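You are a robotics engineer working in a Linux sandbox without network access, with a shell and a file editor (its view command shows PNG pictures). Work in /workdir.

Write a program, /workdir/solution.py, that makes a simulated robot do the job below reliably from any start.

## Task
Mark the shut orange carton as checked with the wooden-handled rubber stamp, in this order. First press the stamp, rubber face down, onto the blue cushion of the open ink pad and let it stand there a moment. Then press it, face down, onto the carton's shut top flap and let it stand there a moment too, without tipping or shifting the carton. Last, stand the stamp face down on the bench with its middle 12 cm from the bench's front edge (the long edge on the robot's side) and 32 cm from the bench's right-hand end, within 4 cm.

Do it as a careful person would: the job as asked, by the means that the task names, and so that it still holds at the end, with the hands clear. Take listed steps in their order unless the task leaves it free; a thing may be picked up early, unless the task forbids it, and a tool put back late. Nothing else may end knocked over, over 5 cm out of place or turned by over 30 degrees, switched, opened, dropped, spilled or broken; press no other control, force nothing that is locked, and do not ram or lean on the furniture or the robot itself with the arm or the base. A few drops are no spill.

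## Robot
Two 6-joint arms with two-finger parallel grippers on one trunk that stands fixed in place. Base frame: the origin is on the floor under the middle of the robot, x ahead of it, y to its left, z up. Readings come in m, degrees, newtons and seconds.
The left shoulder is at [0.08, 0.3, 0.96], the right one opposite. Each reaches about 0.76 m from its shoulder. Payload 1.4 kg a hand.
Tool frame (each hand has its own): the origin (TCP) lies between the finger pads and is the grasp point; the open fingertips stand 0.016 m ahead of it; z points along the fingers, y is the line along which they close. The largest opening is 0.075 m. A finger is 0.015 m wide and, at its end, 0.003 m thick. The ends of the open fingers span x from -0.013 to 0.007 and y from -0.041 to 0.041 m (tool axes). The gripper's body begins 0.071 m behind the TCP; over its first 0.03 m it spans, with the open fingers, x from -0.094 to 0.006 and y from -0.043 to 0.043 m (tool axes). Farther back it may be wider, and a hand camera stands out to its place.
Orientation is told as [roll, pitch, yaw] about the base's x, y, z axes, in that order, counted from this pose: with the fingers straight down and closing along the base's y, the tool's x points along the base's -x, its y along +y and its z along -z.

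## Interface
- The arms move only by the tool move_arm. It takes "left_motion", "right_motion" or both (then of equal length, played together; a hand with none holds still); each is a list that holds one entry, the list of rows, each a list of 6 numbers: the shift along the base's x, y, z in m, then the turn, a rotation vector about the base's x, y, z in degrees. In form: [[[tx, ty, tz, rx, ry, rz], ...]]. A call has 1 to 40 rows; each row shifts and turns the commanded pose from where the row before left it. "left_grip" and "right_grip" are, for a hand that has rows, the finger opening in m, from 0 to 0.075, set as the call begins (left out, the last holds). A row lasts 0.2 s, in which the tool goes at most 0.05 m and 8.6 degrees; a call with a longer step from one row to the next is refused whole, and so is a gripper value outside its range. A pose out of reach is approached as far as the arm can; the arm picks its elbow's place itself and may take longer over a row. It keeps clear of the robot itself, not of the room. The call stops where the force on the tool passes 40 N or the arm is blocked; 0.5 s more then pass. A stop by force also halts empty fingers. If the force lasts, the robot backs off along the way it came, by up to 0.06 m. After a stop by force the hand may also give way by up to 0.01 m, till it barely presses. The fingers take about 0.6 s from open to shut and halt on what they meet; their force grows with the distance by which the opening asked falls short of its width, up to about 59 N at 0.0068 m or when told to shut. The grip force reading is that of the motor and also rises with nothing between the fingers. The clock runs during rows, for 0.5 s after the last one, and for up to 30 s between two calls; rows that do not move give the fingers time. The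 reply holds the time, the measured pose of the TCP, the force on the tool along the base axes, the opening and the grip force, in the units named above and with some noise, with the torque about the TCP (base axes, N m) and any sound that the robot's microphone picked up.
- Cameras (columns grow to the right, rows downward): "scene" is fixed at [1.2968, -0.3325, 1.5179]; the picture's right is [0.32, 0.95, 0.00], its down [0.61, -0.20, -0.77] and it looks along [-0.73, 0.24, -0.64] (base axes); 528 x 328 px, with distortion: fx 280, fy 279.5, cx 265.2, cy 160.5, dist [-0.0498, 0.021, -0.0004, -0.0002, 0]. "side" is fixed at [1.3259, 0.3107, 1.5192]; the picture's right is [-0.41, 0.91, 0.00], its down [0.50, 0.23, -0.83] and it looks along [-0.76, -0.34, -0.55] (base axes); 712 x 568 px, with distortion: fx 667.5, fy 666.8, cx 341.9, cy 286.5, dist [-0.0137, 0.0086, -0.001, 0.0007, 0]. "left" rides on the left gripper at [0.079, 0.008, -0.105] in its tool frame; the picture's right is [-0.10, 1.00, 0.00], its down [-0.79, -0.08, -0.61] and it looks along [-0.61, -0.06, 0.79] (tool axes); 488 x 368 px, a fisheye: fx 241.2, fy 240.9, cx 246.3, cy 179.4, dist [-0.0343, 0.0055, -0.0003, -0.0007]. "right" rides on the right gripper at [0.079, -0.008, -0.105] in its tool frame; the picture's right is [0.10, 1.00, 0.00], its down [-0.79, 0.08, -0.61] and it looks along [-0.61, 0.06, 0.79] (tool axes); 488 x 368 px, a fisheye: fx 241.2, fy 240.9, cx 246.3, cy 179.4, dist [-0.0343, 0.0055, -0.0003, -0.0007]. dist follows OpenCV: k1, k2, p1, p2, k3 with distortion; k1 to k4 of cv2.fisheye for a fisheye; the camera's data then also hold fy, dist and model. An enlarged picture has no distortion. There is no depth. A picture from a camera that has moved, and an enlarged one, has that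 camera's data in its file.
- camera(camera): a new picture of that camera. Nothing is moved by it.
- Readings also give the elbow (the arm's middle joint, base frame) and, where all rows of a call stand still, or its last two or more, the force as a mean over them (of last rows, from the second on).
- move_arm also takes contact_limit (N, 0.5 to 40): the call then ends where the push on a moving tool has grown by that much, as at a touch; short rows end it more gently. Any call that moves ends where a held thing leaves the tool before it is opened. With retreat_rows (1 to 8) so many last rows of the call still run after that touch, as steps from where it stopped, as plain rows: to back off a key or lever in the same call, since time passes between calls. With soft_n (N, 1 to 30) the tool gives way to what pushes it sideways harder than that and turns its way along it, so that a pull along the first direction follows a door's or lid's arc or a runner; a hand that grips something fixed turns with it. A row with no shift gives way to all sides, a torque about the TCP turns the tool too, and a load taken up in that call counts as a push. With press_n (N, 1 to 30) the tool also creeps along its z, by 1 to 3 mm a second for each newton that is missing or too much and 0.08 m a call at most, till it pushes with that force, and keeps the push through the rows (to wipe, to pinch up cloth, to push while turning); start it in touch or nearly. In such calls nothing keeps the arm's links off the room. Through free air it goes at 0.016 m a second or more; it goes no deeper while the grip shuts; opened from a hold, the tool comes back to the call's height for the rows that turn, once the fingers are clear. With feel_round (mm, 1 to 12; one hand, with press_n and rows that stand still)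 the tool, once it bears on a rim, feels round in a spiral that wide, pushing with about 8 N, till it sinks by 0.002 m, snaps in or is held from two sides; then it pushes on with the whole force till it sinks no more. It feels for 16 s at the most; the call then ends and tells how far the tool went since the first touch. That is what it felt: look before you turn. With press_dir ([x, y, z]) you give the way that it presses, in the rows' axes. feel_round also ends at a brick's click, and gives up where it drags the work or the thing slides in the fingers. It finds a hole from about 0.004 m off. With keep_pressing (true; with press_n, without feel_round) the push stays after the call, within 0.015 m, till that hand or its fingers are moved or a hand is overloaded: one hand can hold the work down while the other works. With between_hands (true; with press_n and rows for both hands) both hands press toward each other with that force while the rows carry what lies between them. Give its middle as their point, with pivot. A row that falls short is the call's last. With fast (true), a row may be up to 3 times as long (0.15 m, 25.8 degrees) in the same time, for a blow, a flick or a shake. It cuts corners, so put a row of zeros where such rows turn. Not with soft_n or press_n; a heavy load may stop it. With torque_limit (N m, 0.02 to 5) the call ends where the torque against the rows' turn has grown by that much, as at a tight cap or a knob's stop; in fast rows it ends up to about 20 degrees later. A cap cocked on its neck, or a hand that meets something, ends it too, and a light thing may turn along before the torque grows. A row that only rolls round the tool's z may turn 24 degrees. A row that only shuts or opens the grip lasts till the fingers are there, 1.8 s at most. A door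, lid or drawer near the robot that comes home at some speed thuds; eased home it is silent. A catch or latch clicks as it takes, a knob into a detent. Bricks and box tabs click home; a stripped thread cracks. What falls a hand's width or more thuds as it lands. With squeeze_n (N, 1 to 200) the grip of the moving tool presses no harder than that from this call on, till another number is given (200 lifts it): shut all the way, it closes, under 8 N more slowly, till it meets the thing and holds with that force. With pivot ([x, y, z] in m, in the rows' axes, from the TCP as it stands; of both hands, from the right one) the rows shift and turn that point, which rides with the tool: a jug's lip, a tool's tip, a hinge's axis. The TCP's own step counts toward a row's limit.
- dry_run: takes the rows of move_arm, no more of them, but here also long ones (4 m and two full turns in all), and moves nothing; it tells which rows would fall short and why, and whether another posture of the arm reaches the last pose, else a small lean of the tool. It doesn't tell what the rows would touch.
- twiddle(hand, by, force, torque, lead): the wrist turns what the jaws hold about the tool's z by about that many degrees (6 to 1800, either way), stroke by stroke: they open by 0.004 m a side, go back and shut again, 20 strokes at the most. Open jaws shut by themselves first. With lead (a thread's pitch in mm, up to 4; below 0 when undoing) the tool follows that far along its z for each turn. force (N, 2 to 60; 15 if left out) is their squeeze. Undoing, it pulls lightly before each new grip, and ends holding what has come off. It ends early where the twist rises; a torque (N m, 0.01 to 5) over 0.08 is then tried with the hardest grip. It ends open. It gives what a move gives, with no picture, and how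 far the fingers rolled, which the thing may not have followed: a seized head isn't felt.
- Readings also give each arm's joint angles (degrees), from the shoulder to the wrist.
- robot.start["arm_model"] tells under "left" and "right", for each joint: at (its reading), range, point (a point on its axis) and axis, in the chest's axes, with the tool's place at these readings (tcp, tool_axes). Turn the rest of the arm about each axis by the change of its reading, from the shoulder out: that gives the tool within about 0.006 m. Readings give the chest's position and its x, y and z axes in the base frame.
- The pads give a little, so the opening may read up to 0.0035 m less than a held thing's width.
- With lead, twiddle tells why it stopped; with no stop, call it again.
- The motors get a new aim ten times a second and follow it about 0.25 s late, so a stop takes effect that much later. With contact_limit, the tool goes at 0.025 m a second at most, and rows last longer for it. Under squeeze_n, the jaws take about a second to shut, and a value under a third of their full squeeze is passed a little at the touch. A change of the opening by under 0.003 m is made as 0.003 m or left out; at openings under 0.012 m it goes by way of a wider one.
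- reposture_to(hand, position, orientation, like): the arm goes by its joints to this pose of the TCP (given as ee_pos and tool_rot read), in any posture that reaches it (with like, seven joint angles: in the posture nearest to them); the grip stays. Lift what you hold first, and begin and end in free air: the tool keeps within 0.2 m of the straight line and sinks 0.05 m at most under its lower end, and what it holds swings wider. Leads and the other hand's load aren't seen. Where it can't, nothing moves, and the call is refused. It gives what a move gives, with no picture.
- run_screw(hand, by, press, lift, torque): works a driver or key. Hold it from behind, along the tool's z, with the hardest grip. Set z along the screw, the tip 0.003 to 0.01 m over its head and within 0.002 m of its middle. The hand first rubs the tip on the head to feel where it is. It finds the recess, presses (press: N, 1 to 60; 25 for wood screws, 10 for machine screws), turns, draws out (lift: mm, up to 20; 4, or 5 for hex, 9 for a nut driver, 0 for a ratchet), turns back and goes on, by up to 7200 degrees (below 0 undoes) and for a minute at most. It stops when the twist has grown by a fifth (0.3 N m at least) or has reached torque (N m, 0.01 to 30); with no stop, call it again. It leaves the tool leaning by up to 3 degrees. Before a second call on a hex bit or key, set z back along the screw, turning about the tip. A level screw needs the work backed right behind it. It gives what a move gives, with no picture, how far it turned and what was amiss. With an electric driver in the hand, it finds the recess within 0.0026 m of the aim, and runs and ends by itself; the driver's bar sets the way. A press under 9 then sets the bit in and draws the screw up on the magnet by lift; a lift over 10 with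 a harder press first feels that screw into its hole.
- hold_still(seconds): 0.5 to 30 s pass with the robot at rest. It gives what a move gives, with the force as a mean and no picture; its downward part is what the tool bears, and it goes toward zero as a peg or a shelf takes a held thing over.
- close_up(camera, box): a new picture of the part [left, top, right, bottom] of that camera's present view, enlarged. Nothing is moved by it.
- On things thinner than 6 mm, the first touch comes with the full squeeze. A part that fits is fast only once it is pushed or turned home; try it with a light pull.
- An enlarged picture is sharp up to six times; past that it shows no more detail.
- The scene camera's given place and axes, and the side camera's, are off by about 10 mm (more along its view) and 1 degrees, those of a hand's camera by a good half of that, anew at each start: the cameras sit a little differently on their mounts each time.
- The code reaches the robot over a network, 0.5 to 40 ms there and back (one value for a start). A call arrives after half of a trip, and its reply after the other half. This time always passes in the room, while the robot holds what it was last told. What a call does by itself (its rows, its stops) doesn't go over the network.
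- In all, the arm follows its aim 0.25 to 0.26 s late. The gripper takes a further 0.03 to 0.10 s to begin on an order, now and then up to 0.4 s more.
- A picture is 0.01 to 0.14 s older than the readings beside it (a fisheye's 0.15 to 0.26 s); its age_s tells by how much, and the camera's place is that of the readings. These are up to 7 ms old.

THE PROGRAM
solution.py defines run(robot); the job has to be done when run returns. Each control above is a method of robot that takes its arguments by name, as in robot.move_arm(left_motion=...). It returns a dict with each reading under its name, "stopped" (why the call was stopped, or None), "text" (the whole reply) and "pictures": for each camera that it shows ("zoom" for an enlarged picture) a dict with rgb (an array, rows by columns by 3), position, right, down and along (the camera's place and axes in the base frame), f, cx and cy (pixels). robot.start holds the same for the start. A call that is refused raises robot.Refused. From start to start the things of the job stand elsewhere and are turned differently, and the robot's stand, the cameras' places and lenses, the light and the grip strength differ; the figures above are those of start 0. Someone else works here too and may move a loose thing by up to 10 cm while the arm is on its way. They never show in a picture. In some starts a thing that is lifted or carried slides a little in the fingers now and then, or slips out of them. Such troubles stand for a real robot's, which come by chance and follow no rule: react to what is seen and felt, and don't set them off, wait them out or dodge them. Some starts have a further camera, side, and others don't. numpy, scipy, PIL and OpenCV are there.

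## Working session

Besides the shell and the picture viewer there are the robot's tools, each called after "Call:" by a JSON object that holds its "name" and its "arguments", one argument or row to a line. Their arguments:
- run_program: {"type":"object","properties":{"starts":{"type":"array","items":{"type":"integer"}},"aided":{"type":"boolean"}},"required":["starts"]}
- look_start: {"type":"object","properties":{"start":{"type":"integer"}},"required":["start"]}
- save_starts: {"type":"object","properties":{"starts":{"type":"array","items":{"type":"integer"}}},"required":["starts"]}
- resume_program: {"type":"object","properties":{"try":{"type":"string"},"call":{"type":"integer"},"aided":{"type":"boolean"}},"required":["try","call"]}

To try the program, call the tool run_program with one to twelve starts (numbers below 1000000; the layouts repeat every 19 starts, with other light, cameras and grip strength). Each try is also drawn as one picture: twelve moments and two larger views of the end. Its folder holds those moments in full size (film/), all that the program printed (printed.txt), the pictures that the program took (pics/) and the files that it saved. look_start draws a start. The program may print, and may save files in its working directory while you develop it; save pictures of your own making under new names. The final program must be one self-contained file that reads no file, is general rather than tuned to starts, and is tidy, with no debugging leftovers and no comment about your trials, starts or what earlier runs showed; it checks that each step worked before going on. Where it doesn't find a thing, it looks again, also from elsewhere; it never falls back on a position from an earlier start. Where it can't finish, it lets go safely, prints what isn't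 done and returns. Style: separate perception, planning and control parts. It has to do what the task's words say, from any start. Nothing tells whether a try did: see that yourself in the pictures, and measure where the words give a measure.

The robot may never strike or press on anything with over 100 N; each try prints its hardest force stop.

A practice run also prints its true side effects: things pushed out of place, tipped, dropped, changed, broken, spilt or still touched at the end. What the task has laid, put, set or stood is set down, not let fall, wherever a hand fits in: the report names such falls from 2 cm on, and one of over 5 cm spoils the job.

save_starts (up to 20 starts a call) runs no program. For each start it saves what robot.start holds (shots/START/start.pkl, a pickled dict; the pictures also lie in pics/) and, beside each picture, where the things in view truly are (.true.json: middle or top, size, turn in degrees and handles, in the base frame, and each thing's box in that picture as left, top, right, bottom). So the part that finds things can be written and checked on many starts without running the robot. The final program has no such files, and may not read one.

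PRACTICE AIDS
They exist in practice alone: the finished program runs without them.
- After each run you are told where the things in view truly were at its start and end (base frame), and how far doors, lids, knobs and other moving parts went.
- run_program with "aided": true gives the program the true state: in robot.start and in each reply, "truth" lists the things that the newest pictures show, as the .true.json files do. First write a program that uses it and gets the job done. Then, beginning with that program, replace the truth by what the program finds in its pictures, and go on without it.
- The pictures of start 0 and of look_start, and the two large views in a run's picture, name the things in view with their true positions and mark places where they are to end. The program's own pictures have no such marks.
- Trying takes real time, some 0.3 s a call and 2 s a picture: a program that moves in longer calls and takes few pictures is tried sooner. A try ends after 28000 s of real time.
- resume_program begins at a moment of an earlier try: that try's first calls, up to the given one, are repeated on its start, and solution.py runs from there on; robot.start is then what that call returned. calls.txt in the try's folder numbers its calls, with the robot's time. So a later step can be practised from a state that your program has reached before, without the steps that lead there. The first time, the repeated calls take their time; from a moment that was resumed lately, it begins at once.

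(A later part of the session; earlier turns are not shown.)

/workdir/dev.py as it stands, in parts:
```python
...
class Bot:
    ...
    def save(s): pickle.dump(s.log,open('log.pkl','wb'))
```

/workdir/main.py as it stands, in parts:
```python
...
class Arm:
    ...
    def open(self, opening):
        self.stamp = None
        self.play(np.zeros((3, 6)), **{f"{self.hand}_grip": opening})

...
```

View /workdir/runs/028_start141/film.png

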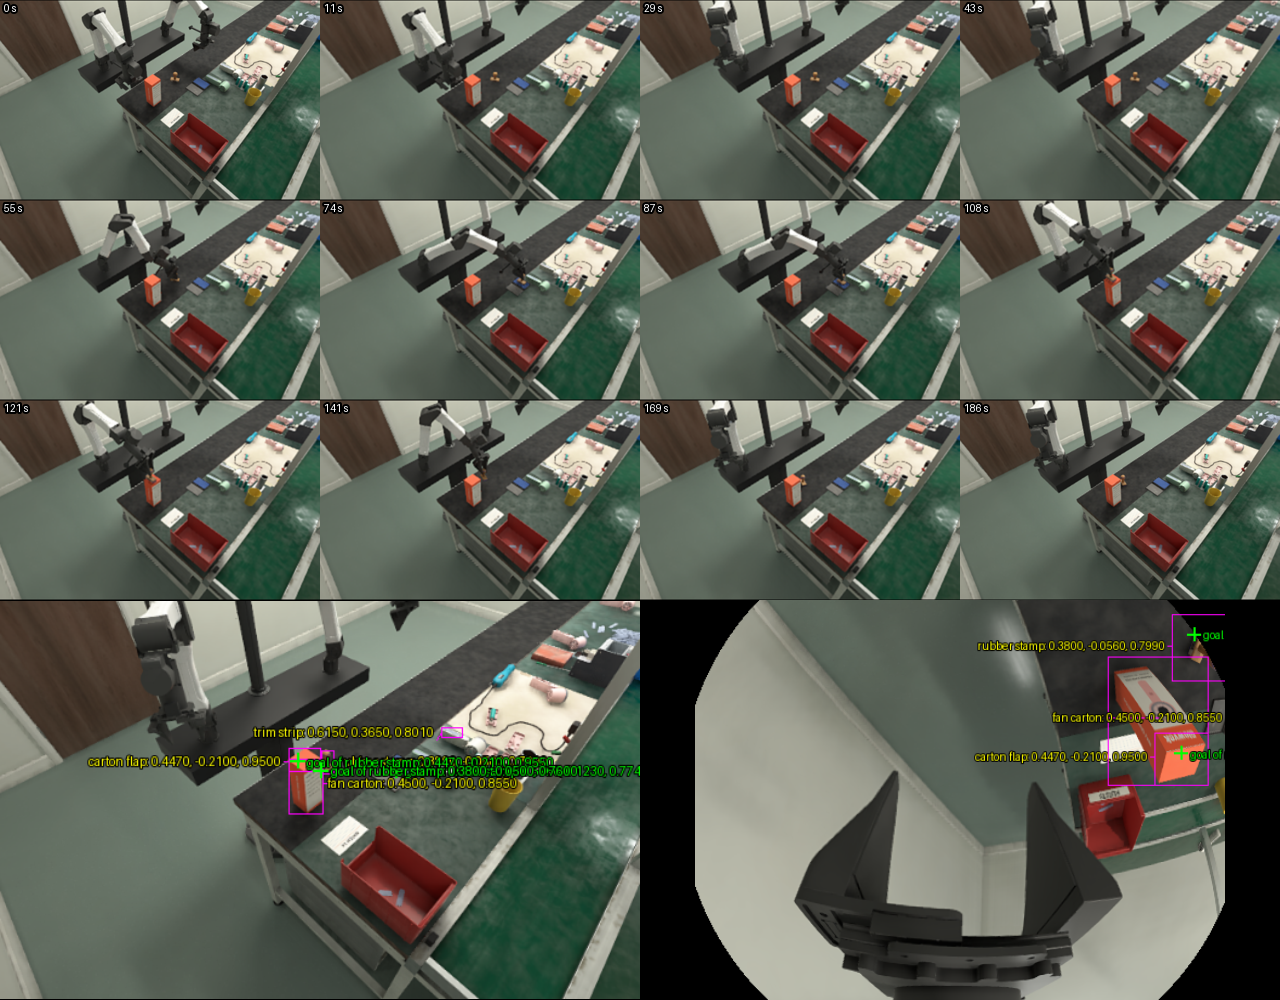

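Call:
{"name": "run_program", "arguments": {
  "starts": [150,151,152,153,154,155,156,157,158,4321,77777,912345]
}}

```text
start 150: the program ran to its end; ended at 184 s after 111 calls; force stops 0; side effects: none; picture: runs/029_start150/film.png
truly, at the start (base frame, m): rubber stamp middle [0.612, 0.191, 0.799], turned -164.0 degrees; ink pad top [0.592, 0.045, 0.774], turned -145.0 degrees; carton flap middle [0.447, -0.16, 0.95], turned to -0.0 degrees (shut 0.0, open 150.0); packing bench top [0.61, 0.0, 0.76], turned -90.0 degrees; fan carton middle [0.45, -0.16, 0.855], turned -90.0 degrees; trim strip middle [0.615, 0.24, 0.801], turned 0.0 degrees; finished hand fan middle [0.626, 0.24, 0.783], turned 0.0 degrees; trim strip middle [0.615, 0.415, 0.801], turned 0.0 degrees; finished hand fan middle [0.626, 0.415, 0.783], turned 0.0 degrees; batch card middle [0.62, -0.17, 0.76], turned -90.0 degrees; fan head middle [0.714, 0.24, 0.788], turned to 0.0 degrees (shut 0.0, open 80.0); fan head middle [0.714, 0.415, 0.788], turned to 0.0 degrees (shut 0.0, open 80.0); ink pad middle [0.613, 0.015, 0.768], turned -145.0 degrees; battery cell middle [0.755, 0.345, 0.792], turned -90.0 degrees; battery cell middle [0.782, 0.338, 0.792], turned -90.0 degrees; handle shell middle [0.765, 0.425, 0.766], turned -86.0 degrees
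truly, at the end (base frame, m): rubber stamp middle [0.384, 0.005, 0.799], turned -180.0 degrees; ink pad top [0.592, 0.045, 0.774], turned -145.0 degrees; carton flap middle [0.447, -0.16, 0.95], turned to -0.0 degrees (shut 0.0, open 150.0); packing bench top [0.61, 0.0, 0.76], turned -90.0 degrees; fan carton middle [0.45, -0.16, 0.855], turned -90.0 degrees; trim strip middle [0.615, 0.415, 0.801], turned 0.0 degrees
truly, parts that move: carton flap turns from 0 (shut) to 150 (open) degrees: -0 at the start, -0 to -0 on the way, -0 at the end; fan head turns from 0 (shut) to 80 (open) degrees: 0 at the start, 0 to 0 on the way, 0 at the end; fan head turns from 0 (shut) to 80 (open) degrees: 0 at the start, 0 to 0 on the way, 0 at the end; fan head turns from 0 (shut) to 80 (open) degrees: 0 at the start, 0 to 0 on the way, 0 at the end; fan impeller turns from 0 (shut) to 360 (open) degrees: 0 at the start, 0 to 0 on the way, 0 at the end; fan impeller turns from 0 (shut) to 360 (open) degrees: 0 at the start, 0 to 0 on the way, 0 at the end; fan button slides from 0 (shut) to 1 (open) mm: -0 at the start, -0 to -0 on the way, -0 at the end; fan impeller turns from 0 (shut) to 360 (open) degrees: 0 at the start, 0 to 0 on the way, 0 at the end
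The carton is stamped, and the stamp stands at its place.

start 151: the program ran to its end; ended at 193 s after 116 calls; force stops 0; side effects: none; picture: runs/029_start151/film.png
truly, at the start (base frame, m): rubber stamp middle [0.595, 0.178, 0.799], turned 75.0 degrees; ink pad top [0.628, -0.027, 0.774], turned 89.0 degrees; carton flap middle [0.447, -0.16, 0.95], turned to -0.0 degrees (shut 0.0, open 150.0); packing bench top [0.61, 0.0, 0.76], turned -90.0 degrees; fan carton middle [0.45, -0.16, 0.855], turned -90.0 degrees; trim strip middle [0.615, 0.24, 0.801], turned 0.0 degrees; trim strip middle [0.615, 0.415, 0.801], turned 0.0 degrees; finished hand fan middle [0.626, 0.24, 0.783], turned 0.0 degrees; finished hand fan middle [0.626, 0.415, 0.783], turned 0.0 degrees; batch card middle [0.62, -0.17, 0.76], turned -90.0 degrees; fan head middle [0.714, 0.24, 0.788], turned to 0.0 degrees (shut 0.0, open 80.0); fan head middle [0.714, 0.415, 0.788], turned to 0.0 degrees (shut 0.0, open 80.0); ink pad middle [0.592, -0.026, 0.768], turned 89.0 degrees; battery cell middle [0.755, 0.345, 0.792], turned -90.0 degrees; battery cell middle [0.782, 0.338, 0.792], turned -90.0 degrees; handle shell middle [0.765, 0.425, 0.766], turned -86.0 degrees
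truly, at the end (base frame, m): rubber stamp middle [0.382, 0.008, 0.799], turned 64.0 degrees; ink pad top [0.628, -0.027, 0.774], turned 89.0 degrees; carton flap middle [0.447, -0.16, 0.95], turned to -0.0 degrees (shut 0.0, open 150.0); packing bench top [0.61, 0.0, 0.76], turned -90.0 degrees; fan carton middle [0.45, -0.16, 0.855], turned -90.0 degrees; trim strip middle [0.615, 0.415, 0.801], turned 0.0 degrees
truly, parts that move: carton flap turns from 0 (shut) to 150 (open) degrees: -0 at the start, -0 to -0 on the way, -0 at the end; fan head turns from 0 (shut) to 80 (open) degrees: 0 at the start, 0 to 0 on the way, 0 at the end; fan head turns from 0 (shut) to 80 (open) degrees: 0 at the start, 0 to 0 on the way, 0 at the end; fan head turns from 0 (shut) to 80 (open) degrees: 0 at the start, 0 to 0 on the way, 0 at the end; fan button slides from 0 (shut) to 1 (open) mm: -0 at the start, -0 to -0 on the way, -0 at the end
The carton is stamped, and the stamp stands at its place.

start 152: the program ran to its end; ended at 188 s after 112 calls; force stops 0; side effects: none; picture: runs/029_start152/film.png
truly, at the start (base frame, m): rubber stamp middle [0.396, 0.196, 0.799], turned 32.0 degrees; ink pad top [0.606, 0.03, 0.774], turned -74.0 degrees; carton flap middle [0.447, -0.11, 0.95], turned to -0.0 degrees (shut 0.0, open 150.0); packing bench top [0.61, 0.05, 0.76], turned -90.0 degrees; fan carton middle [0.45, -0.11, 0.855], turned -90.0 degrees; trim strip middle [0.615, 0.29, 0.801], turned 0.0 degrees; finished hand fan middle [0.626, 0.29, 0.783], turned 0.0 degrees; trim strip middle [0.615, 0.465, 0.801], turned 0.0 degrees; finished hand fan middle [0.626, 0.465, 0.783], turned 0.0 degrees; batch card middle [0.62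, -0.12, 0.76], turned -90.0 degrees; fan head middle [0.714, 0.29, 0.788], turned to 0.0 degrees (shut 0.0, open 80.0); ink pad middle [0.641, 0.04, 0.768], turned -74.0 degrees; fan head middle [0.714, 0.465, 0.788], turned to 0.0 degrees (shut 0.0, open 80.0); battery cell middle [0.755, 0.395, 0.792], turned -90.0 degrees; battery cell middle [0.782, 0.388, 0.792], turned -90.0 degrees; handle shell middle [0.765, 0.475, 0.766], turned -86.0 degrees
truly, at the end (base frame, m): rubber stamp middle [0.38, 0.057, 0.799], turned -70.0 degrees; ink pad top [0.606, 0.03, 0.774], turned -74.0 degrees; carton flap middle [0.447, -0.111, 0.95], turned to -0.0 degrees (shut 0.0, open 150.0); packing bench top [0.61, 0.05, 0.76], turned -90.0 degrees; fan carton middle [0.45, -0.111, 0.855], turned -89.0 degrees; trim strip middle [0.615, 0.465, 0.801], turned 0.0 degrees
truly, parts that move: carton flap turns from 0 (shut) to 150 (open) degrees: -0 at the start, -0 to -0 on the way, -0 at the end; fan head turns from 0 (shut) to 80 (open) degrees: 0 at the start, 0 to 0 on the way, 0 at the end; fan head turns from 0 (shut) to 80 (open) degrees: 0 at the start, 0 to 0 on the way, 0 at the end; fan head turns from 0 (shut) to 80 (open) degrees: 0 at the start, 0 to 0 on the way, 0 at the end
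The carton is stamped, and the stamp stands at its place.

start 153: the program ran to its end; ended at 203 s after 123 calls; force stops 0; side effects: none; picture: runs/029_start153/film.png
truly, at the start (base frame, m): rubber stamp middle [0.543, 0.223, 0.799], turned -178.0 degrees; ink pad top [0.647, 0.022, 0.774], turned -151.0 degrees; carton flap middle [0.497, -0.16, 0.95], turned to -0.0 degrees (shut 0.0, open 150.0); packing bench top [0.66, 0.0, 0.76], turned -90.0 degrees; fan carton middle [0.5, -0.16, 0.855], turned -90.0 degrees; trim strip middle [0.665, 0.24, 0.801], turned 0.0 degrees; trim strip middle [0.665, 0.415, 0.801], turned 0.0 degrees; finished hand fan middle [0.676, 0.24, 0.783], turned 0.0 degrees; finished hand fan middle [0.676, 0.415, 0.783], turned 0.0 degrees; batch card middle [0.67, -0.17, 0.76], turned -90.0 degrees; fan head middle [0.764, 0.24, 0.788], turned to 0.0 degrees (shut 0.0, open 80.0); fan impeller middle [0.765, 0.233, 0.788], turned to 0.0 degrees (shut 0.0, open 360.0); fan impeller middle [0.765, 0.408, 0.788], turned to 0.0 degrees (shut 0.0, open 360.0); fan head middle [0.764, 0.415, 0.788], turned to 0.0 degrees (shut 0.0, open 80.0); ink pad middle [0.664, -0.01, 0.768], turned -151.0 degrees; battery cell middle [0.805, 0.345, 0.792], turned -90.0 degrees
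truly, at the end (base frame, m): rubber stamp middle [0.425, 0.009, 0.799], turned 174.0 degrees; ink pad top [0.647, 0.022, 0.774], turned -152.0 degrees; carton flap middle [0.497, -0.16, 0.95], turned to -0.0 degrees (shut 0.0, open 150.0); packing bench top [0.66, 0.0, 0.76], turned -90.0 degrees; fan carton middle [0.5, -0.16, 0.855], turned -90.0 degrees
truly, parts that move: carton flap turns from 0 (shut) to 150 (open) degrees: -0 at the start, -0 to -0 on the way, -0 at the end; fan head turns from 0 (shut) to 80 (open) degrees: 0 at the start, 0 to 0 on the way, 0 at the end; fan impeller turns from 0 (shut) to 360 (open) degrees: 0 at the start, 0 to 0 on the way, 0 at the end; fan impeller turns from 0 (shut) to 360 (open) degrees: 0 at the start, 0 to 0 on the way, 0 at the end; fan head turns from 0 (shut) to 80 (open) degrees: 0 at the start, 0 to 0 on the way, 0 at the end; fan head turns from 0 (shut) to 80 (open) degrees: 0 at the start, 0 to 0 on the way, 0 at the end; fan impeller turns from 0 (shut) to 360 (open) degrees: 0 at the start, 0 to 0 on the way, 0 at the end; fan button slides from 0 (shut) to 1 (open) mm: -0 at the start, -0 to -0 on the way, -0 at the end
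The carton is stamped, and the stamp stands at its place.

start 154: the program ran to its end; ended at 212 s after 129 calls; force stops 0; side effects: none; picture: runs/029_start154/film.png
truly, at the start (base frame, m): rubber stamp middle [0.449, 0.188, 0.799], turned 124.0 degrees; ink pad top [0.668, 0.036, 0.774], turned 131.0 degrees; carton flap middle [0.497, -0.21, 0.95], turned to -0.0 degrees (shut 0.0, open 150.0); packing bench top [0.66, -0.05, 0.76], turned -90.0 degrees; fan carton middle [0.5, -0.21, 0.855], turned -90.0 degrees; trim strip middle [0.665, 0.365, 0.801], turned 0.0 degrees; trim strip middle [0.665, 0.19, 0.801], turned 0.0 degrees; finished hand fan middle [0.676, 0.365, 0.783], turned 0.0 degrees; finished hand fan middle [0.676, 0.19, 0.783], turned 0.0 degrees; fan impeller middle [0.765, 0.358, 0.788], turned to 0.0 degrees (shut 0.0, open 360.0); fan head middle [0.764, 0.365, 0.788], turned to 0.0 degrees (shut 0.0, open 80.0); ink pad middle [0.641, 0.012, 0.768], turned 131.0 degrees; fan head middle [0.764, 0.19, 0.788], turned to 0.0 degrees (shut 0.0, open 80.0); batch card middle [0.67, -0.22, 0.76], turned -90.0 degrees; fan impeller middle [0.765, 0.183, 0.788], turned to 0.0 degrees (shut 0.0, open 360.0); battery cell middle [0.805, 0.295, 0.792], turned -90.0 degrees
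truly, at the end (base frame, m): rubber stamp middle [0.423, -0.042, 0.799], turned 102.0 degrees; ink pad top [0.668, 0.036, 0.774], turned 131.0 degrees; carton flap middle [0.497, -0.21, 0.95], turned to -0.0 degrees (shut 0.0, open 150.0); packing bench top [0.66, -0.05, 0.76], turned -90.0 degrees; fan carton middle [0.5, -0.21, 0.855], turned -90.0 degrees
truly, parts that move: carton flap turns from 0 (shut) to 150 (open) degrees: -0 at the start, -0 to -0 on the way, -0 at the end; fan impeller turns from 0 (shut) to 360 (open) degrees: 0 at the start, 0 to 0 on the way, 0 at the end; fan head turns from 0 (shut) to 80 (open) degrees: 0 at the start, 0 to 0 on the way, 0 at the end; fan head turns from 0 (shut) to 80 (open) degrees: 0 at the start, 0 to 0 on the way, 0 at the end; fan impeller turns from 0 (shut) to 360 (open) degrees: 0 at the start, 0 to 0 on the way, 0 at the end; fan head turns from 0 (shut) to 80 (open) degrees: 0 at the start, 0 to 0 on the way, 0 at the end; fan impeller turns from 0 (shut) to 360 (open) degrees: 0 at the start, 0 to 0 on the way, 0 at the end
The carton is stamped, and the stamp stands at its place.

start 155: the program ran to its end; ended at 183 s after 110 calls; force stops 0; side effects: none; picture: runs/029_start155/film.png
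truly, at the start (base frame, m): rubber stamp middle [0.587, 0.186, 0.799], turned -79.0 degrees; ink pad top [0.511, 0.006, 0.774], turned -7.0 degrees; carton flap middle [0.447, -0.11, 0.95], turned to -0.0 degrees (shut 0.0, open 150.0); packing bench top [0.61, 0.05, 0.76], turned -90.0 degrees; fan carton middle [0.45, -0.11, 0.855], turned -90.0 degrees; trim strip middle [0.615, 0.29, 0.801], turned 0.0 degrees; finished hand fan middle [0.626, 0.29, 0.783], turned 0.0 degrees; trim strip middle [0.615, 0.465, 0.801], turned 0.0 degrees; finished hand fan middle [0.626, 0.465, 0.783], turned 0.0 degrees; batch card middle [0.62, -0.12, 0.76], turned -90.0 degrees; ink pad middle [0.516, 0.042, 0.768], turned -7.0 degrees; fan head middle [0.714, 0.29, 0.788], turned to 0.0 degrees (shut 0.0, open 80.0); fan impeller middle [0.715, 0.283, 0.788], turned to 0.0 degrees (shut 0.0, open 360.0); fan impeller middle [0.715, 0.458, 0.788], turned to 0.0 degrees (shut 0.0, open 360.0); fan head middle [0.714, 0.465, 0.788], turned to 0.0 degrees (shut 0.0, open 80.0); battery cell middle [0.755, 0.395, 0.792], turned -90.0 degrees
truly, at the end (base frame, m): rubber stamp middle [0.386, 0.057, 0.799], turned -152.0 degrees; ink pad top [0.511, 0.006, 0.774], turned -7.0 degrees; carton flap middle [0.447, -0.11, 0.95], turned to -0.0 degrees (shut 0.0, open 150.0); packing bench top [0.61, 0.05, 0.76], turned -90.0 degrees; fan carton middle [0.45, -0.11, 0.855], turned -90.0 degrees; trim strip middle [0.615, 0.465, 0.801], turned 0.0 degrees
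truly, parts that move: carton flap turns from 0 (shut) to 150 (open) degrees: -0 at the start, -0 to -0 on the way, -0 at the end; fan head turns from 0 (shut) to 80 (open) degrees: 0 at the start, 0 to 0 on the way, 0 at the end; fan impeller turns from 0 (shut) to 360 (open) degrees: 0 at the start, 0 to 0 on the way, 0 at the end; fan impeller turns from 0 (shut) to 360 (open) degrees: 0 at the start, 0 to 0 on the way, 0 at the end; fan head turns from 0 (shut) to 80 (open) degrees: 0 at the start, 0 to 0 on the way, 0 at the end; fan impeller turns from 0 (shut) to 360 (open) degrees: 0 at the start, 0 to 0 on the way, 0 at the end; fan head turns from 0 (shut) to 80 (open) degrees: 0 at the start, 0 to 0 on the way, 0 at the end
The carton is stamped, and the stamp stands at its place.

start 156: the program ran to its end; ended at 195 s after 116 calls; force stops 0; side effects: none; picture: runs/029_start156/film.png
truly, at the start (base frame, m): rubber stamp middle [0.329, 0.178, 0.799], turned -144.0 degrees; ink pad top [0.7, -0.049, 0.774], turned 15.0 degrees; carton flap middle [0.447, -0.16, 0.95], turned to -0.0 degrees (shut 0.0, open 150.0); packing bench top [0.61, 0.0, 0.76], turned -90.0 degrees; fan carton middle [0.45, -0.16, 0.855], turned -90.0 degrees; trim strip middle [0.615, 0.24, 0.801], turned 0.0 degrees; finished hand fan middle [0.626, 0.24, 0.783], turned 0.0 degrees; trim strip middle [0.615, 0.415, 0.801], turned 0.0 degrees; finished hand fan middle [0.626, 0.415, 0.783], turned 0.0 degrees; batch card middle [0.62, -0.17, 0.76], turned -90.0 degrees; fan head middle [0.714, 0.24, 0.788], turned to 0.0 degrees (shut 0.0, open 80.0); fan impeller middle [0.715, 0.408, 0.788], turned to 0.0 degrees (shut 0.0, open 360.0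); fan head middle [0.714, 0.415, 0.788], turned to 0.0 degrees (shut 0.0, open 80.0); battery cell middle [0.755, 0.345, 0.792], turned -90.0 degrees; battery cell middle [0.782, 0.338, 0.792], turned -90.0 degrees; handle shell middle [0.765, 0.425, 0.766], turned -86.0 degrees
truly, at the end (base frame, m): rubber stamp middle [0.383, 0.003, 0.799], turned 161.0 degrees; ink pad top [0.7, -0.049, 0.774], turned 15.0 degrees; carton flap middle [0.447, -0.16, 0.95], turned to -0.0 degrees (shut 0.0, open 150.0); packing bench top [0.61, 0.0, 0.76], turned -90.0 degrees; fan carton middle [0.45, -0.16, 0.855], turned -90.0 degrees; trim strip middle [0.615, 0.415, 0.801], turned 0.0 degrees
truly, parts that move: carton flap turns from 0 (shut) to 150 (open) degrees: -0 at the start, -0 to -0 on the way, -0 at the end; fan head turns from 0 (shut) to 80 (open) degrees: 0 at the start, 0 to 0 on the way, 0 at the end; fan impeller turns from 0 (shut) to 360 (open) degrees: 0 at the start, 0 to 0 on the way, 0 at the end; fan head turns from 0 (shut) to 80 (open) degrees: 0 at the start, 0 to 0 on the way, 0 at the end; fan head turns from 0 (shut) to 80 (open) degrees: 0 at the start, 0 to 0 on the way, 0 at the end; top pedestal drawer slides from 0 (shut) to 455 (open) mm: 0 at the start, 0 to 0 on the way, 0 at the end
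The carton is stamped, and the stamp stands at its place.

start 157: the program ran to its end; ended at 193 s after 120 calls; force stops 0; side effects: none; picture: runs/029_start157/film.png
truly, at the start (base frame, m): rubber stamp middle [0.535, 0.061, 0.799], turned 110.0 degrees; ink pad top [0.719, -0.038, 0.774], turned 73.0 degrees; carton flap middle [0.497, -0.16, 0.95], turned to -0.0 degrees (shut 0.0, open 150.0); packing bench top [0.66, 0.0, 0.76], turned -90.0 degrees; fan carton middle [0.5, -0.16, 0.855], turned -90.0 degrees; trim strip middle [0.665, 0.24, 0.801], turned 0.0 degrees; trim strip middle [0.665, 0.415, 0.801], turned 0.0 degrees; finished hand fan middle [0.676, 0.24, 0.783], turned 0.0 degrees; finished hand fan middle [0.676, 0.415, 0.783], turned 0.0 degrees; batch card middle [0.67, -0.17, 0.76], turned -90.0 degrees; fan head middle [0.764, 0.24, 0.788], turned to 0.0 degrees (shut 0.0, open 80.0); fan impeller middle [0.765, 0.233, 0.788], turned to 0.0 degrees (shut 0.0, open 360.0); fan impeller middle [0.765, 0.408, 0.788], turned to 0.0 degrees (shut 0.0, open 360.0); fan head middle [0.764, 0.415, 0.788], turned to 0.0 degrees (shut 0.0, open 80.0); battery cell middle [0.805, 0.345, 0.792], turned -90.0 degrees; ink pad middle [0.684, -0.028, 0.768], turned 73.0 degrees
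truly, at the end (base frame, m): rubber stamp middle [0.44, 0.006, 0.799], turned 63.0 degrees; ink pad top [0.719, -0.039, 0.774], turned 73.0 degrees; carton flap middle [0.497, -0.16, 0.95], turned to -0.0 degrees (shut 0.0, open 150.0); packing bench top [0.66, 0.0, 0.76], turned -90.0 degrees; fan carton middle [0.5, -0.16, 0.855], turned -90.0 degrees
truly, parts that move: carton flap turns from 0 (shut) to 150 (open) degrees: -0 at the start, -0 to -0 on the way, -0 at the end; fan head turns from 0 (shut) to 80 (open) degrees: 0 at the start, 0 to 0 on the way, 0 at the end; fan impeller turns from 0 (shut) to 360 (open) degrees: 0 at the start, 0 to 0 on the way, 0 at the end; fan impeller turns from 0 (shut) to 360 (open) degrees: 0 at the start, 0 to 0 on the way, 0 at the end; fan head turns from 0 (shut) to 80 (open) degrees: 0 at the start, 0 to 0 on the way, 0 at the end; fan head turns from 0 (shut) to 80 (open) degrees: 0 at the start, 0 to 0 on the way, 0 at the end; fan impeller turns from 0 (shut) to 360 (open) degrees: 0 at the start, 0 to 0 on the way, 0 at the end; top pedestal drawer slides from 0 (shut) to 455 (open) mm: 0 at the start, 0 to 0 on the way, 0 at the end
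The carton is stamped, and the stamp stands at its place.

start 158: the program ran to its end; ended at 188 s after 113 calls; force stops 0; side effects: none; picture: runs/029_start158/film.png
truly, at the start (base frame, m): rubber stamp middle [0.555, 0.186, 0.799], turned 39.0 degrees; ink pad top [0.76, 0.111, 0.774], turned 46.0 degrees; carton flap middle [0.547, -0.11, 0.95], turned to -0.0 degrees (shut 0.0, open 150.0); packing bench top [0.71, 0.05, 0.76], turned -90.0 degrees; fan carton middle [0.55, -0.11, 0.855], turned -90.0 degrees; trim strip middle [0.715, 0.29, 0.801], turned 0.0 degrees; finished hand fan middle [0.726, 0.29, 0.783], turned 0.0 degrees; trim strip middle [0.715, 0.465, 0.801], turned 0.0 degrees; finished hand fan middle [0.726, 0.465, 0.783], turned 0.0 degrees; batch card middle [0.72, -0.12, 0.76], turned -90.0 degrees; ink pad middle [0.734, 0.136, 0.768], turned 46.0 degrees; fan head middle [0.814, 0.29, 0.788], turned to 0.0 degrees (shut 0.0, open 80.0); fan impeller middle [0.815, 0.283, 0.788], turned to 0.0 degrees (shut 0.0, open 360.0)
truly, at the end (base frame, m): rubber stamp middle [0.488, 0.058, 0.799], turned 18.0 degrees; ink pad top [0.76, 0.111, 0.774], turned 46.0 degrees; carton flap middle [0.547, -0.11, 0.95], turned to -0.0 degrees (shut 0.0, open 150.0); packing bench top [0.71, 0.05, 0.76], turned -90.0 degrees
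truly, parts that move: carton flap turns from 0 (shut) to 150 (open) degrees: -0 at the start, -0 to -0 on the way, -0 at the end; fan head turns from 0 (shut) to 80 (open) degrees: 0 at the start, 0 to 0 on the way, 0 at the end; fan impeller turns from 0 (shut) to 360 (open) degrees: 0 at the start, 0 to 0 on the way, 0 at the end; fan impeller turns from 0 (shut) to 360 (open) degrees: 0 at the start, 0 to 0 on the way, 0 at the end; fan head turns from 0 (shut) to 80 (open) degrees: 0 at the start, 0 to 0 on the way, 0 at the end; fan impeller turns from 0 (shut) to 360 (open) degrees: 0 at the start, 0 to 0 on the way, 0 at the end; fan head turns from 0 (shut) to 80 (open) degrees: 0 at the start, 0 to 0 on the way, 0 at the end; top pedestal drawer slides from 0 (shut) to 455 (open) mm: 0 at the start, 0 to 0 on the way, 0 at the end
The carton is stamped, and the stamp stands at its place.

start 4321: the program ran to its end; ended at 190 s after 115 calls; force stops 0; side effects: none; picture: runs/029_start4321/film.png
truly, at the start (base frame, m): rubber stamp middle [0.42, 0.024, 0.799], turned 30.0 degrees; ink pad top [0.576, 0.123, 0.774], turned 178.0 degrees; carton flap middle [0.447, -0.21, 0.95], turned to -0.0 degrees (shut 0.0, open 150.0); packing bench top [0.61, -0.05, 0.76], turned -90.0 degrees; fan carton middle [0.45, -0.21, 0.855], turned -90.0 degrees; trim strip middle [0.615, 0.365, 0.801], turned 0.0 degrees; trim strip middle [0.615, 0.19, 0.801], turned 0.0 degrees; finished hand fan middle [0.626, 0.365, 0.783], turned 0.0 degrees; finished hand fan middle [0.626, 0.19, 0.783], turned 0.0 degrees; fan button middle [0.642, 0.202, 0.784], slid to -0.0 (shut 0.0, open 0.001); ink pad middle [0.575, 0.087, 0.768], turned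 178.0 degrees; fan impeller middle [0.715, 0.358, 0.788], turned to 0.0 degrees (shut 0.0, open 360.0); fan head middle [0.714, 0.365, 0.788], turned to 0.0 degrees (shut 0.0, open 80.0); batch card middle [0.62, -0.22, 0.76], turned -90.0 degrees; fan head middle [0.714, 0.19, 0.788], turned to 0.0 degrees (shut 0.0, open 80.0); fan impeller middle [0.715, 0.183, 0.788], turned to 0.0 degrees (shut 0.0, open 360.0)
truly, at the end (base frame, m): rubber stamp middle [0.375, -0.045, 0.799], turned -3.0 degrees; ink pad top [0.576, 0.123, 0.774], turned 178.0 degrees; carton flap middle [0.447, -0.209, 0.95], turned to -0.0 degrees (shut 0.0, open 150.0); packing bench top [0.61, -0.05, 0.76], turned -90.0 degrees; fan carton middle [0.45, -0.209, 0.855], turned -90.0 degrees; trim strip middle [0.615, 0.365, 0.801], turned 0.0 degrees
truly, parts that move: carton flap turns from 0 (shut) to 150 (open) degrees: -0 at the start, -0 to -0 on the way, -0 at the end; fan button slides from 0 (shut) to 1 (open) mm: -0 at the start, -0 to -0 on the way, -0 at the end; fan impeller turns from 0 (shut) to 360 (open) degrees: 0 at the start, 0 to 0 on the way, 0 at the end; fan head turns from 0 (shut) to 80 (open) degrees: 0 at the start, 0 to 0 on the way, 0 at the end; fan head turns from 0 (shut) to 80 (open) degrees: 0 at the start, 0 to 0 on the way, 0 at the end; fan impeller turns from 0 (shut) to 360 (open) degrees: 0 at the start, 0 to 0 on the way, 0 at the end; fan head turns from 0 (shut) to 80 (open) degrees: 0 at the start, 0 to 0 on the way, 0 at the end; fan impeller turns from 0 (shut) to 360 (open) degrees: 0 at the start, 0 to 0 on the way, 0 at the end
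The carton is stamped, and the stamp stands at its place.

start 77777: the program ran to its end; ended at 189 s after 114 calls; force stops 0; side effects: none; picture: runs/029_start77777/film.png
truly, at the start (base frame, m): rubber stamp middle [0.487, 0.192, 0.799], turned 16.0 degrees; ink pad top [0.546, -0.019, 0.774], turned -68.0 degrees; carton flap middle [0.447, -0.16, 0.95], turned to -0.0 degrees (shut 0.0, open 150.0); packing bench top [0.61, 0.0, 0.76], turned -90.0 degrees; fan carton middle [0.45, -0.16, 0.855], turned -90.0 degrees; trim strip middle [0.615, 0.24, 0.801], turned 0.0 degrees; finished hand fan middle [0.626, 0.24, 0.783], turned 0.0 degrees; trim strip middle [0.615, 0.415, 0.801], turned 0.0 degrees; finished hand fan middle [0.626, 0.415, 0.783], turned 0.0 degrees; batch card middle [0.62, -0.17, 0.76], turned -90.0 degrees; fan head middle [0.714, 0.24, 0.788], turned to 0.0 degrees (shut 0.0, open 80.0); fan impeller middle [0.715, 0.408, 0.788], turned to 0.0 degrees (shut 0.0, open 360.0); fan head middle [0.714, 0.415, 0.788], turned to 0.0 degrees (shut 0.0, open 80.0); ink pad middle [0.58, -0.006, 0.768], turned -68.0 degrees; battery cell middle [0.755, 0.345, 0.792], turned -90.0 degrees; battery cell middle [0.782, 0.338, 0.792], turned -90.0 degrees
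truly, at the end (base frame, m): rubber stamp middle [0.387, 0.009, 0.799], turned -40.0 degrees; ink pad top [0.546, -0.02, 0.774], turned -68.0 degrees; carton flap middle [0.448, -0.161, 0.95], turned to -0.0 degrees (shut 0.0, open 150.0); packing bench top [0.61, 0.0, 0.76], turned -90.0 degrees; fan carton middle [0.451, -0.161, 0.855], turned -90.0 degrees; trim strip middle [0.615, 0.415, 0.801], turned 0.0 degrees
truly, parts that move: carton flap turns from 0 (shut) to 150 (open) degrees: -0 at the start, -0 to -0 on the way, -0 at the end; fan head turns from 0 (shut) to 80 (open) degrees: 0 at the start, 0 to 0 on the way, 0 at the end; fan impeller turns from 0 (shut) to 360 (open) degrees: 0 at the start, 0 to 0 on the way, 0 at the end; fan head turns from 0 (shut) to 80 (open) degrees: 0 at the start, 0 to 0 on the way, 0 at the end; fan head turns from 0 (shut) to 80 (open) degrees: 0 at the start, 0 to 0 on the way, 0 at the end
The carton is stamped, and the stamp stands at its place.

start 912345: the program ran to its end; ended at 184 s after 108 calls; force stops 0; side effects: none; picture: runs/029_start912345/film.png
truly, at the start (base frame, m): rubber stamp middle [0.587, 0.186, 0.799], turned -79.0 degrees; ink pad top [0.511, 0.006, 0.774], turned -7.0 degrees; carton flap middle [0.447, -0.11, 0.95], turned to -0.0 degrees (shut 0.0, open 150.0); packing bench top [0.61, 0.05, 0.76], turned -90.0 degrees; fan carton middle [0.45, -0.11, 0.855], turned -90.0 degrees; trim strip middle [0.615, 0.29, 0.801], turned 0.0 degrees; finished hand fan middle [0.626, 0.29, 0.783], turned 0.0 degrees; trim strip middle [0.615, 0.465, 0.801], turned 0.0 degrees; finished hand fan middle [0.626, 0.465, 0.783], turned 0.0 degrees; batch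 card middle [0.62, -0.12, 0.76], turned -90.0 degrees; ink pad middle [0.516, 0.042, 0.768], turned -7.0 degrees; fan head middle [0.714, 0.29, 0.788], turned to 0.0 degrees (shut 0.0, open 80.0); fan head middle [0.714, 0.465, 0.788], turned to 0.0 degrees (shut 0.0, open 80.0); battery cell middle [0.755, 0.395, 0.792], turned -90.0 degrees; battery cell middle [0.782, 0.388, 0.792], turned -90.0 degrees; handle shell middle [0.765, 0.475, 0.766], turned -86.0 degrees
truly, at the end (base frame, m): rubber stamp middle [0.387, 0.054, 0.799], turned -156.0 degrees; ink pad top [0.511, 0.006, 0.774], turned -7.0 degrees; carton flap middle [0.447, -0.11, 0.95], turned to -0.0 degrees (shut 0.0, open 150.0); packing bench top [0.61, 0.05, 0.76], turned -90.0 degrees; fan carton middle [0.45, -0.11, 0.855], turned -90.0 degrees; trim strip middle [0.615, 0.465, 0.801], turned 0.0 degrees
truly, parts that move: carton flap turns from 0 (shut) to 150 (open) degrees: -0 at the start, -0 to -0 on the way, -0 at the end; fan head turns from 0 (shut) to 80 (open) degrees: 0 at the start, 0 to 0 on the way, 0 at the end; fan head turns from 0 (shut) to 80 (open) degrees: 0 at the start, 0 to 0 on the way, 0 at the end; fan head turns from 0 (shut) to 80 (open) degrees: 0 at the start, 0 to 0 on the way, 0 at the end; fan impeller turns from 0 (shut) to 360 (open) degrees: 0 at the start, 0 to 0 on the way, 0 at the end
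The carton is stamped, and the stamp stands at its place.
```

```bash
cd /workdir; grep -n -i "hold_still" runs/029_start157/calls.txt | head; sed -n '60,72p' runs/029_start157/calls.txt | cut -c1-160; ls runs/029_start157/pics | head -70 | tr '\n' ' '; for d in runs/029_*; do echo $d $(cat $d/printed.txt | tr '\n' '|'); done
```

```text
51:51 84.4 s hold_still
54:54 90.6 s hold_still
77:77 123.5 s hold_still
80:80 129.6 s hold_still
104:104 165.8 s hold_still
60 98.5 s move_arm
61 100.2 s move_arm
62 100.2 s camera
63 101.6 s close_up
64 105.8 s move_arm
65 105.8 s camera
66 108.9 s move_arm
67 108.9 s camera
68 110.6 s move_arm
69 111.7 s move_arm
70 112.7 s move_arm
71 114.6 s move_arm
72 115.7 s move_arm
000_left.json 000_left.png 000_right.json 000_right.png 000_scene.json 000_scene.png 000_side.json 000_side.png 004_zoom.json 004_zoom.png 011_zoom.json 011_zoom.png 016_left.json 016_left.png 018_left.json 018_left.png 022_right.json 022_right.png 024_right.json 024_right.png 027_zoom.json 027_zoom.png 028_zoom.json 028_zoom.png 029_zoom.json 029_zoom.png 033_left.json 033_left.png 035_left.json 035_left.png 037_left.json 037_left.png 046_left.json 046_left.png 047_zoom.json 047_zoom.png 050_left.json 050_left.png 052_left.json 052_left.png 070_left.json 070_left.png 078_left.json 078_left.png 079_zoom.json 079_zoom.png 082_left.json 082_left.png 085_left.json 085_left.png 101_left.json 101_left.png 108_left.json 108_left.png 112_left.json 112_left.png 129_left.json 129_left.png 135_left.json 135_left.png 137_left.json 137_left.png 141_right.json 141_right.png 143_right.json 143_right.png 145_zoom.json 145_zoom.png 146_zoom.json 146_zoom.png runs/029_start150 The carton is stamped, and the stamp stands at its place.|
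runs/029_start151 The carton is stamped, and the stamp stands at its place.|
runs/029_start152 The carton is stamped, and the stamp stands at its place.|
runs/029_start153 The carton is stamped, and the stamp stands at its place.|
runs/029_start154 The carton is stamped, and the stamp stands at its place.|
runs/029_start155 The carton is stamped, and the stamp stands at its place.|
runs/029_start156 The carton is stamped, and the stamp stands at its place.|
runs/029_start157 The carton is stamped, and the stamp stands at its place.|
runs/029_start158 The carton is stamped, and the stamp stands at its place.|
runs/029_start4321 The carton is stamped, and the stamp stands at its place.|
runs/029_start77777 The carton is stamped, and the stamp stands at its place.|
runs/029_start912345 The carton is stamped, and the stamp stands at its place.|
```

```bash
cd /workdir; cat > tpress.py <<'EOF'
import glob,sys,re
from PIL import Image, ImageDraw
runs=sorted(glob.glob('runs/028_*'))+sorted(glob.glob('runs/029_*'))
tiles=[]
for r in runs:
    calls=[l.split() for l in open(r+'/calls.txt') if l[0].isdigit()]
    names=[c[3] for c in calls]
    shots=[i for i,n in enumerate(names) if n in('camera','close_up')]
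    pics=[p for p in sorted(glob.glob(r+'/pics/*.png')) if '/000_' not in p]
    assert len(pics)==len(shots),(r,len(pics),len(shots))
    after=[pics[k] for k,i in enumerate(shots) if names[i-1]=='hold_still']
    print(r,len(after),[p[-13:] for p in after])
    for p in after[:-1]:
        im=Image.open(p).convert('RGB').crop((110,90,380,340)).resize((194,180))
        ImageDraw.Draw(im).text((3,3),r.split('start')[1],fill=(255,255,0))
        tiles.append(im)
W=8;H=(len(tiles)+W-1)//W
out=Image.new('RGB',(W*194,H*180))
for k,t in enumerate(tiles): out.paste(t,((k%W)*194,(k//W)*180))
out.save('v/presses.png')
EOF
python3 tpress.py
```

```text
runs/028_start140 3 ['/066_left.png', '/101_left.png', '/124_left.png']
runs/028_start141 3 ['065_right.png', '094_right.png', '119_right.png']
runs/028_start142 3 ['076_right.png', '112_right.png', '139_right.png']
runs/028_start143 3 ['/065_left.png', '/091_left.png', '/110_left.png']
runs/028_start144 3 ['073_right.png', '100_right.png', '128_right.png']
runs/028_start145 3 ['071_right.png', '098_right.png', '124_right.png']
runs/028_start146 3 ['/065_left.png', '/091_left.png', '/117_left.png']
runs/028_start147 3 ['/067_left.png', '/107_left.png', '/130_left.png']
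runs/028_start148 3 ['/069_left.png', '/104_left.png', '/133_left.png']
runs/028_start149 3 ['/066_left.png', '/096_left.png', '/125_left.png']
runs/029_start150 3 ['/068_left.png', '/094_left.png', '/120_left.png']
runs/029_start151 3 ['/066_left.png', '/098_left.png', '/125_left.png']
runs/029_start152 3 ['/062_left.png', '/091_left.png', '/120_left.png']
runs/029_start153 3 ['/066_left.png', '/098_left.png', '/133_left.png']
runs/029_start154 3 ['/067_left.png', '111_right.png', '139_right.png']
runs/029_start155 3 ['/064_left.png', '/092_left.png', '/118_left.png']
runs/029_start156 3 ['069_right.png', '100_right.png', '125_right.png']
runs/029_start157 3 ['/070_left.png', '/101_left.png', '/129_left.png']
runs/029_start158 3 ['/066_left.png', '/097_left.png', '/121_left.png']
runs/029_start4321 3 ['/065_left.png', '/094_left.png', '/123_left.png']
runs/029_start77777 3 ['/064_left.png', '/099_left.png', '/122_left.png']
runs/029_start912345 3 ['/063_left.png', '/089_left.png', '/115_left.png']
```

View /workdir/v/presses.png

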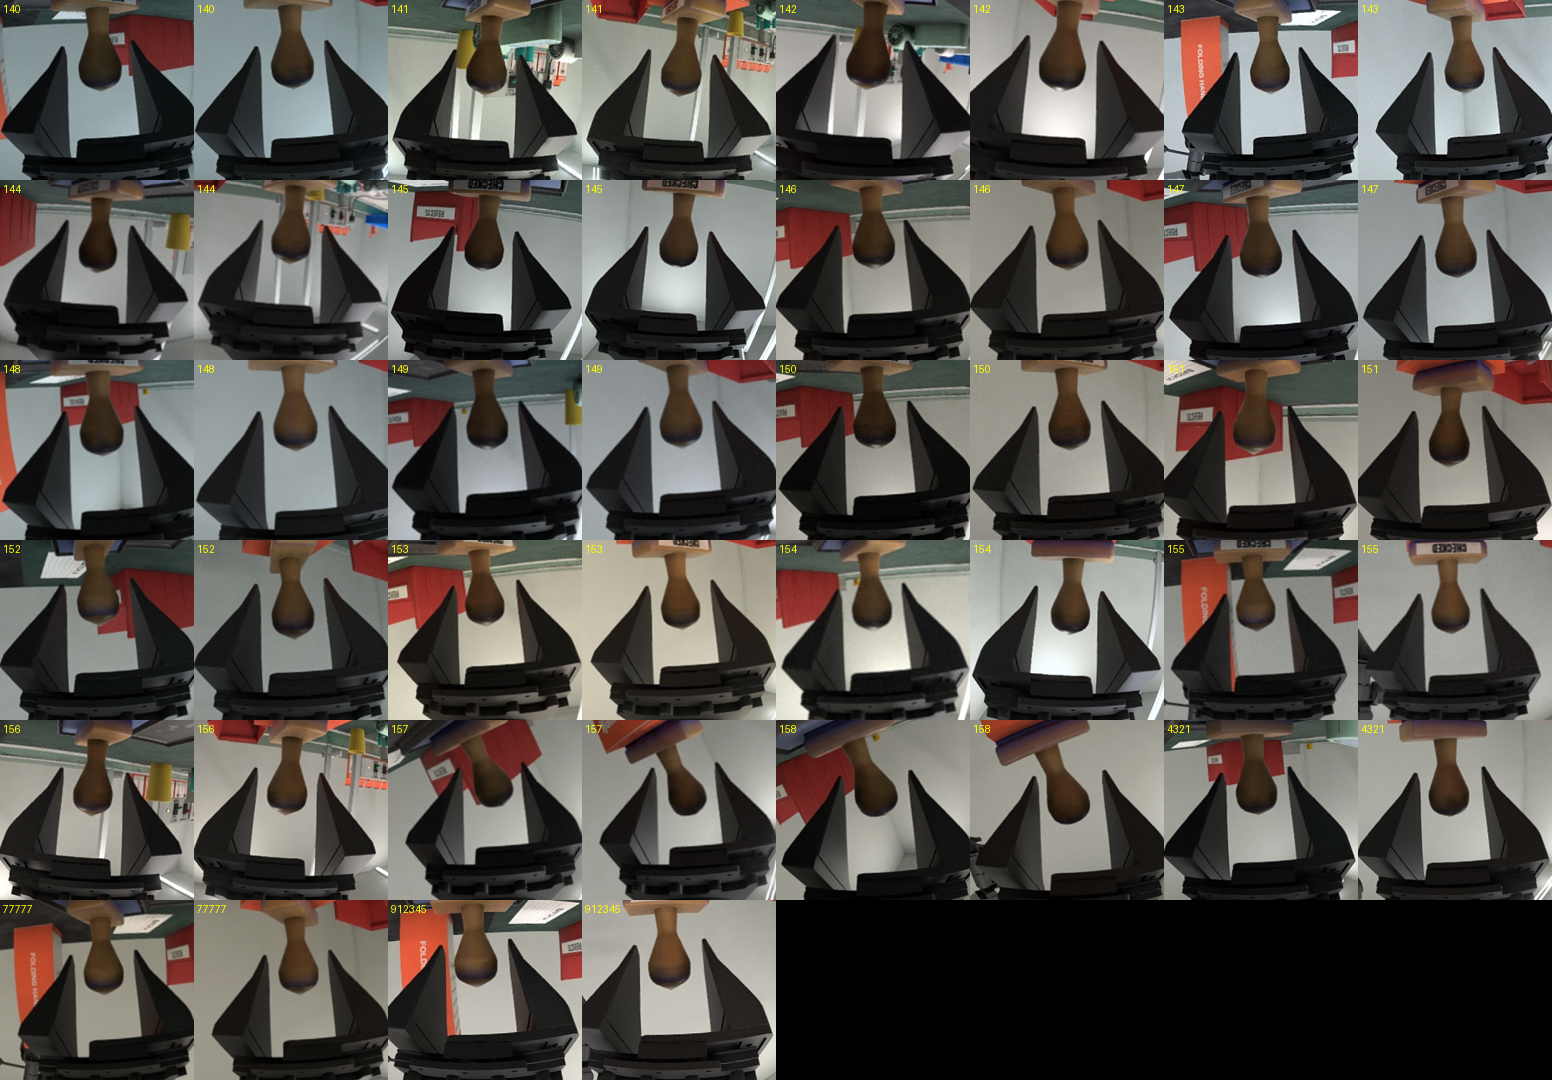

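```bash
cd /workdir; cmp solution.py runs/029_start912345/solution.py && echo same; cmp solution.py runs/028_start140/solution.py && echo same; grep -n -E "^import|^from|open\(|pickle|truth|imwrite|print\(|sys\.|os\." solution.py; grep -n -i -E "start [0-9]|trial|earlier run|debug|todo:|layout" solution.py; python3 -m pyflakes solution.py 2>&1 | head; wc -l solution.py; awk 'length>120' solution.py
```

```text
same
same
9:import contextlib
10:import itertools
11:from dataclasses import dataclass, replace
13:import cv2
14:import numpy as np
15:from scipy import ndimage
16:from scipy.spatial.transform import Rotation
84:        return Pose(pos, np.broadcast_to(self.rot, pos.shape + (3,)))
1198:                hand=self.hand, position=tool.pos.tolist(), orientation=turned.tolist(),
1225:    def open(self, opening):
1314:        arm.open(WIDE_OPEN)
1330:        print(f"The {arm.hand} camera's place could not be checked.")
1518:        arm.open(LET_GO)
1523:                print(f"Once more, as the stamp stands off the middle: {station.task}.")
1534:        arm.open(LET_GO)
1581:        print("Not done: " + "; ".join(station.task for station in not_done or [PUT_AWAY]) + ".")
1592:                print("The carton is stamped, and the stamp stands at its place." if self.carton_stands else
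1597:                print(f"Setback: {setback}.")
1560:            if not self.todo:
1562:            if not self.todo:
python3.13: No module named pyflakes
1602 solution.py
```

```bash
cd /workdir; sed -i 's/crop((110,90,380,340)).resize((194,180))/crop((120,0,370,170)).resize((194,132))/; s/H\*180/H*132/; s/(k\/\/W)\*180/(k\/\/W)*132/' tpress.py; python3 tpress.py >/dev/null
```

```text
(no output)
```

View /workdir/v/presses.png

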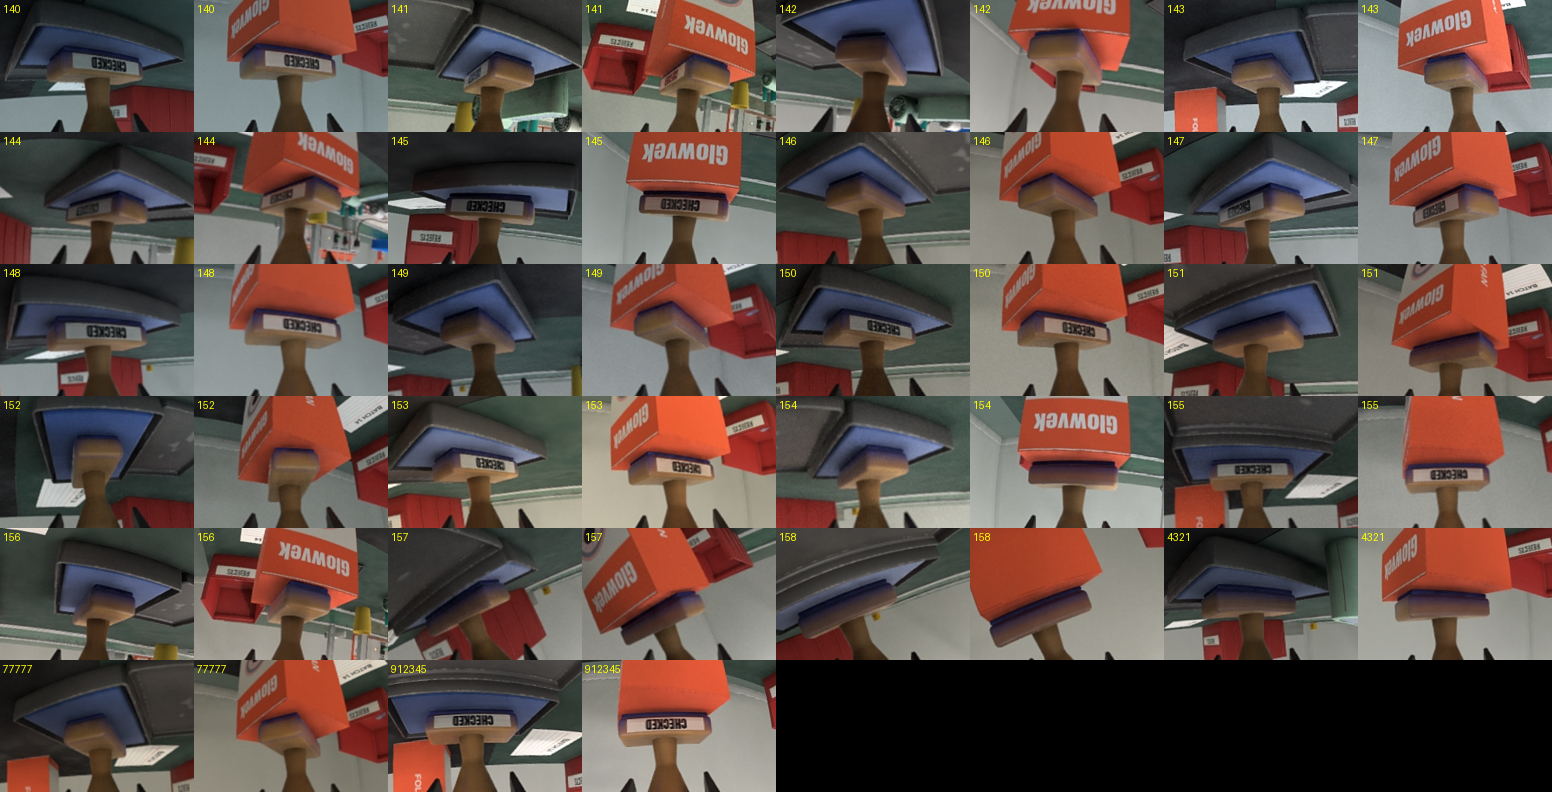

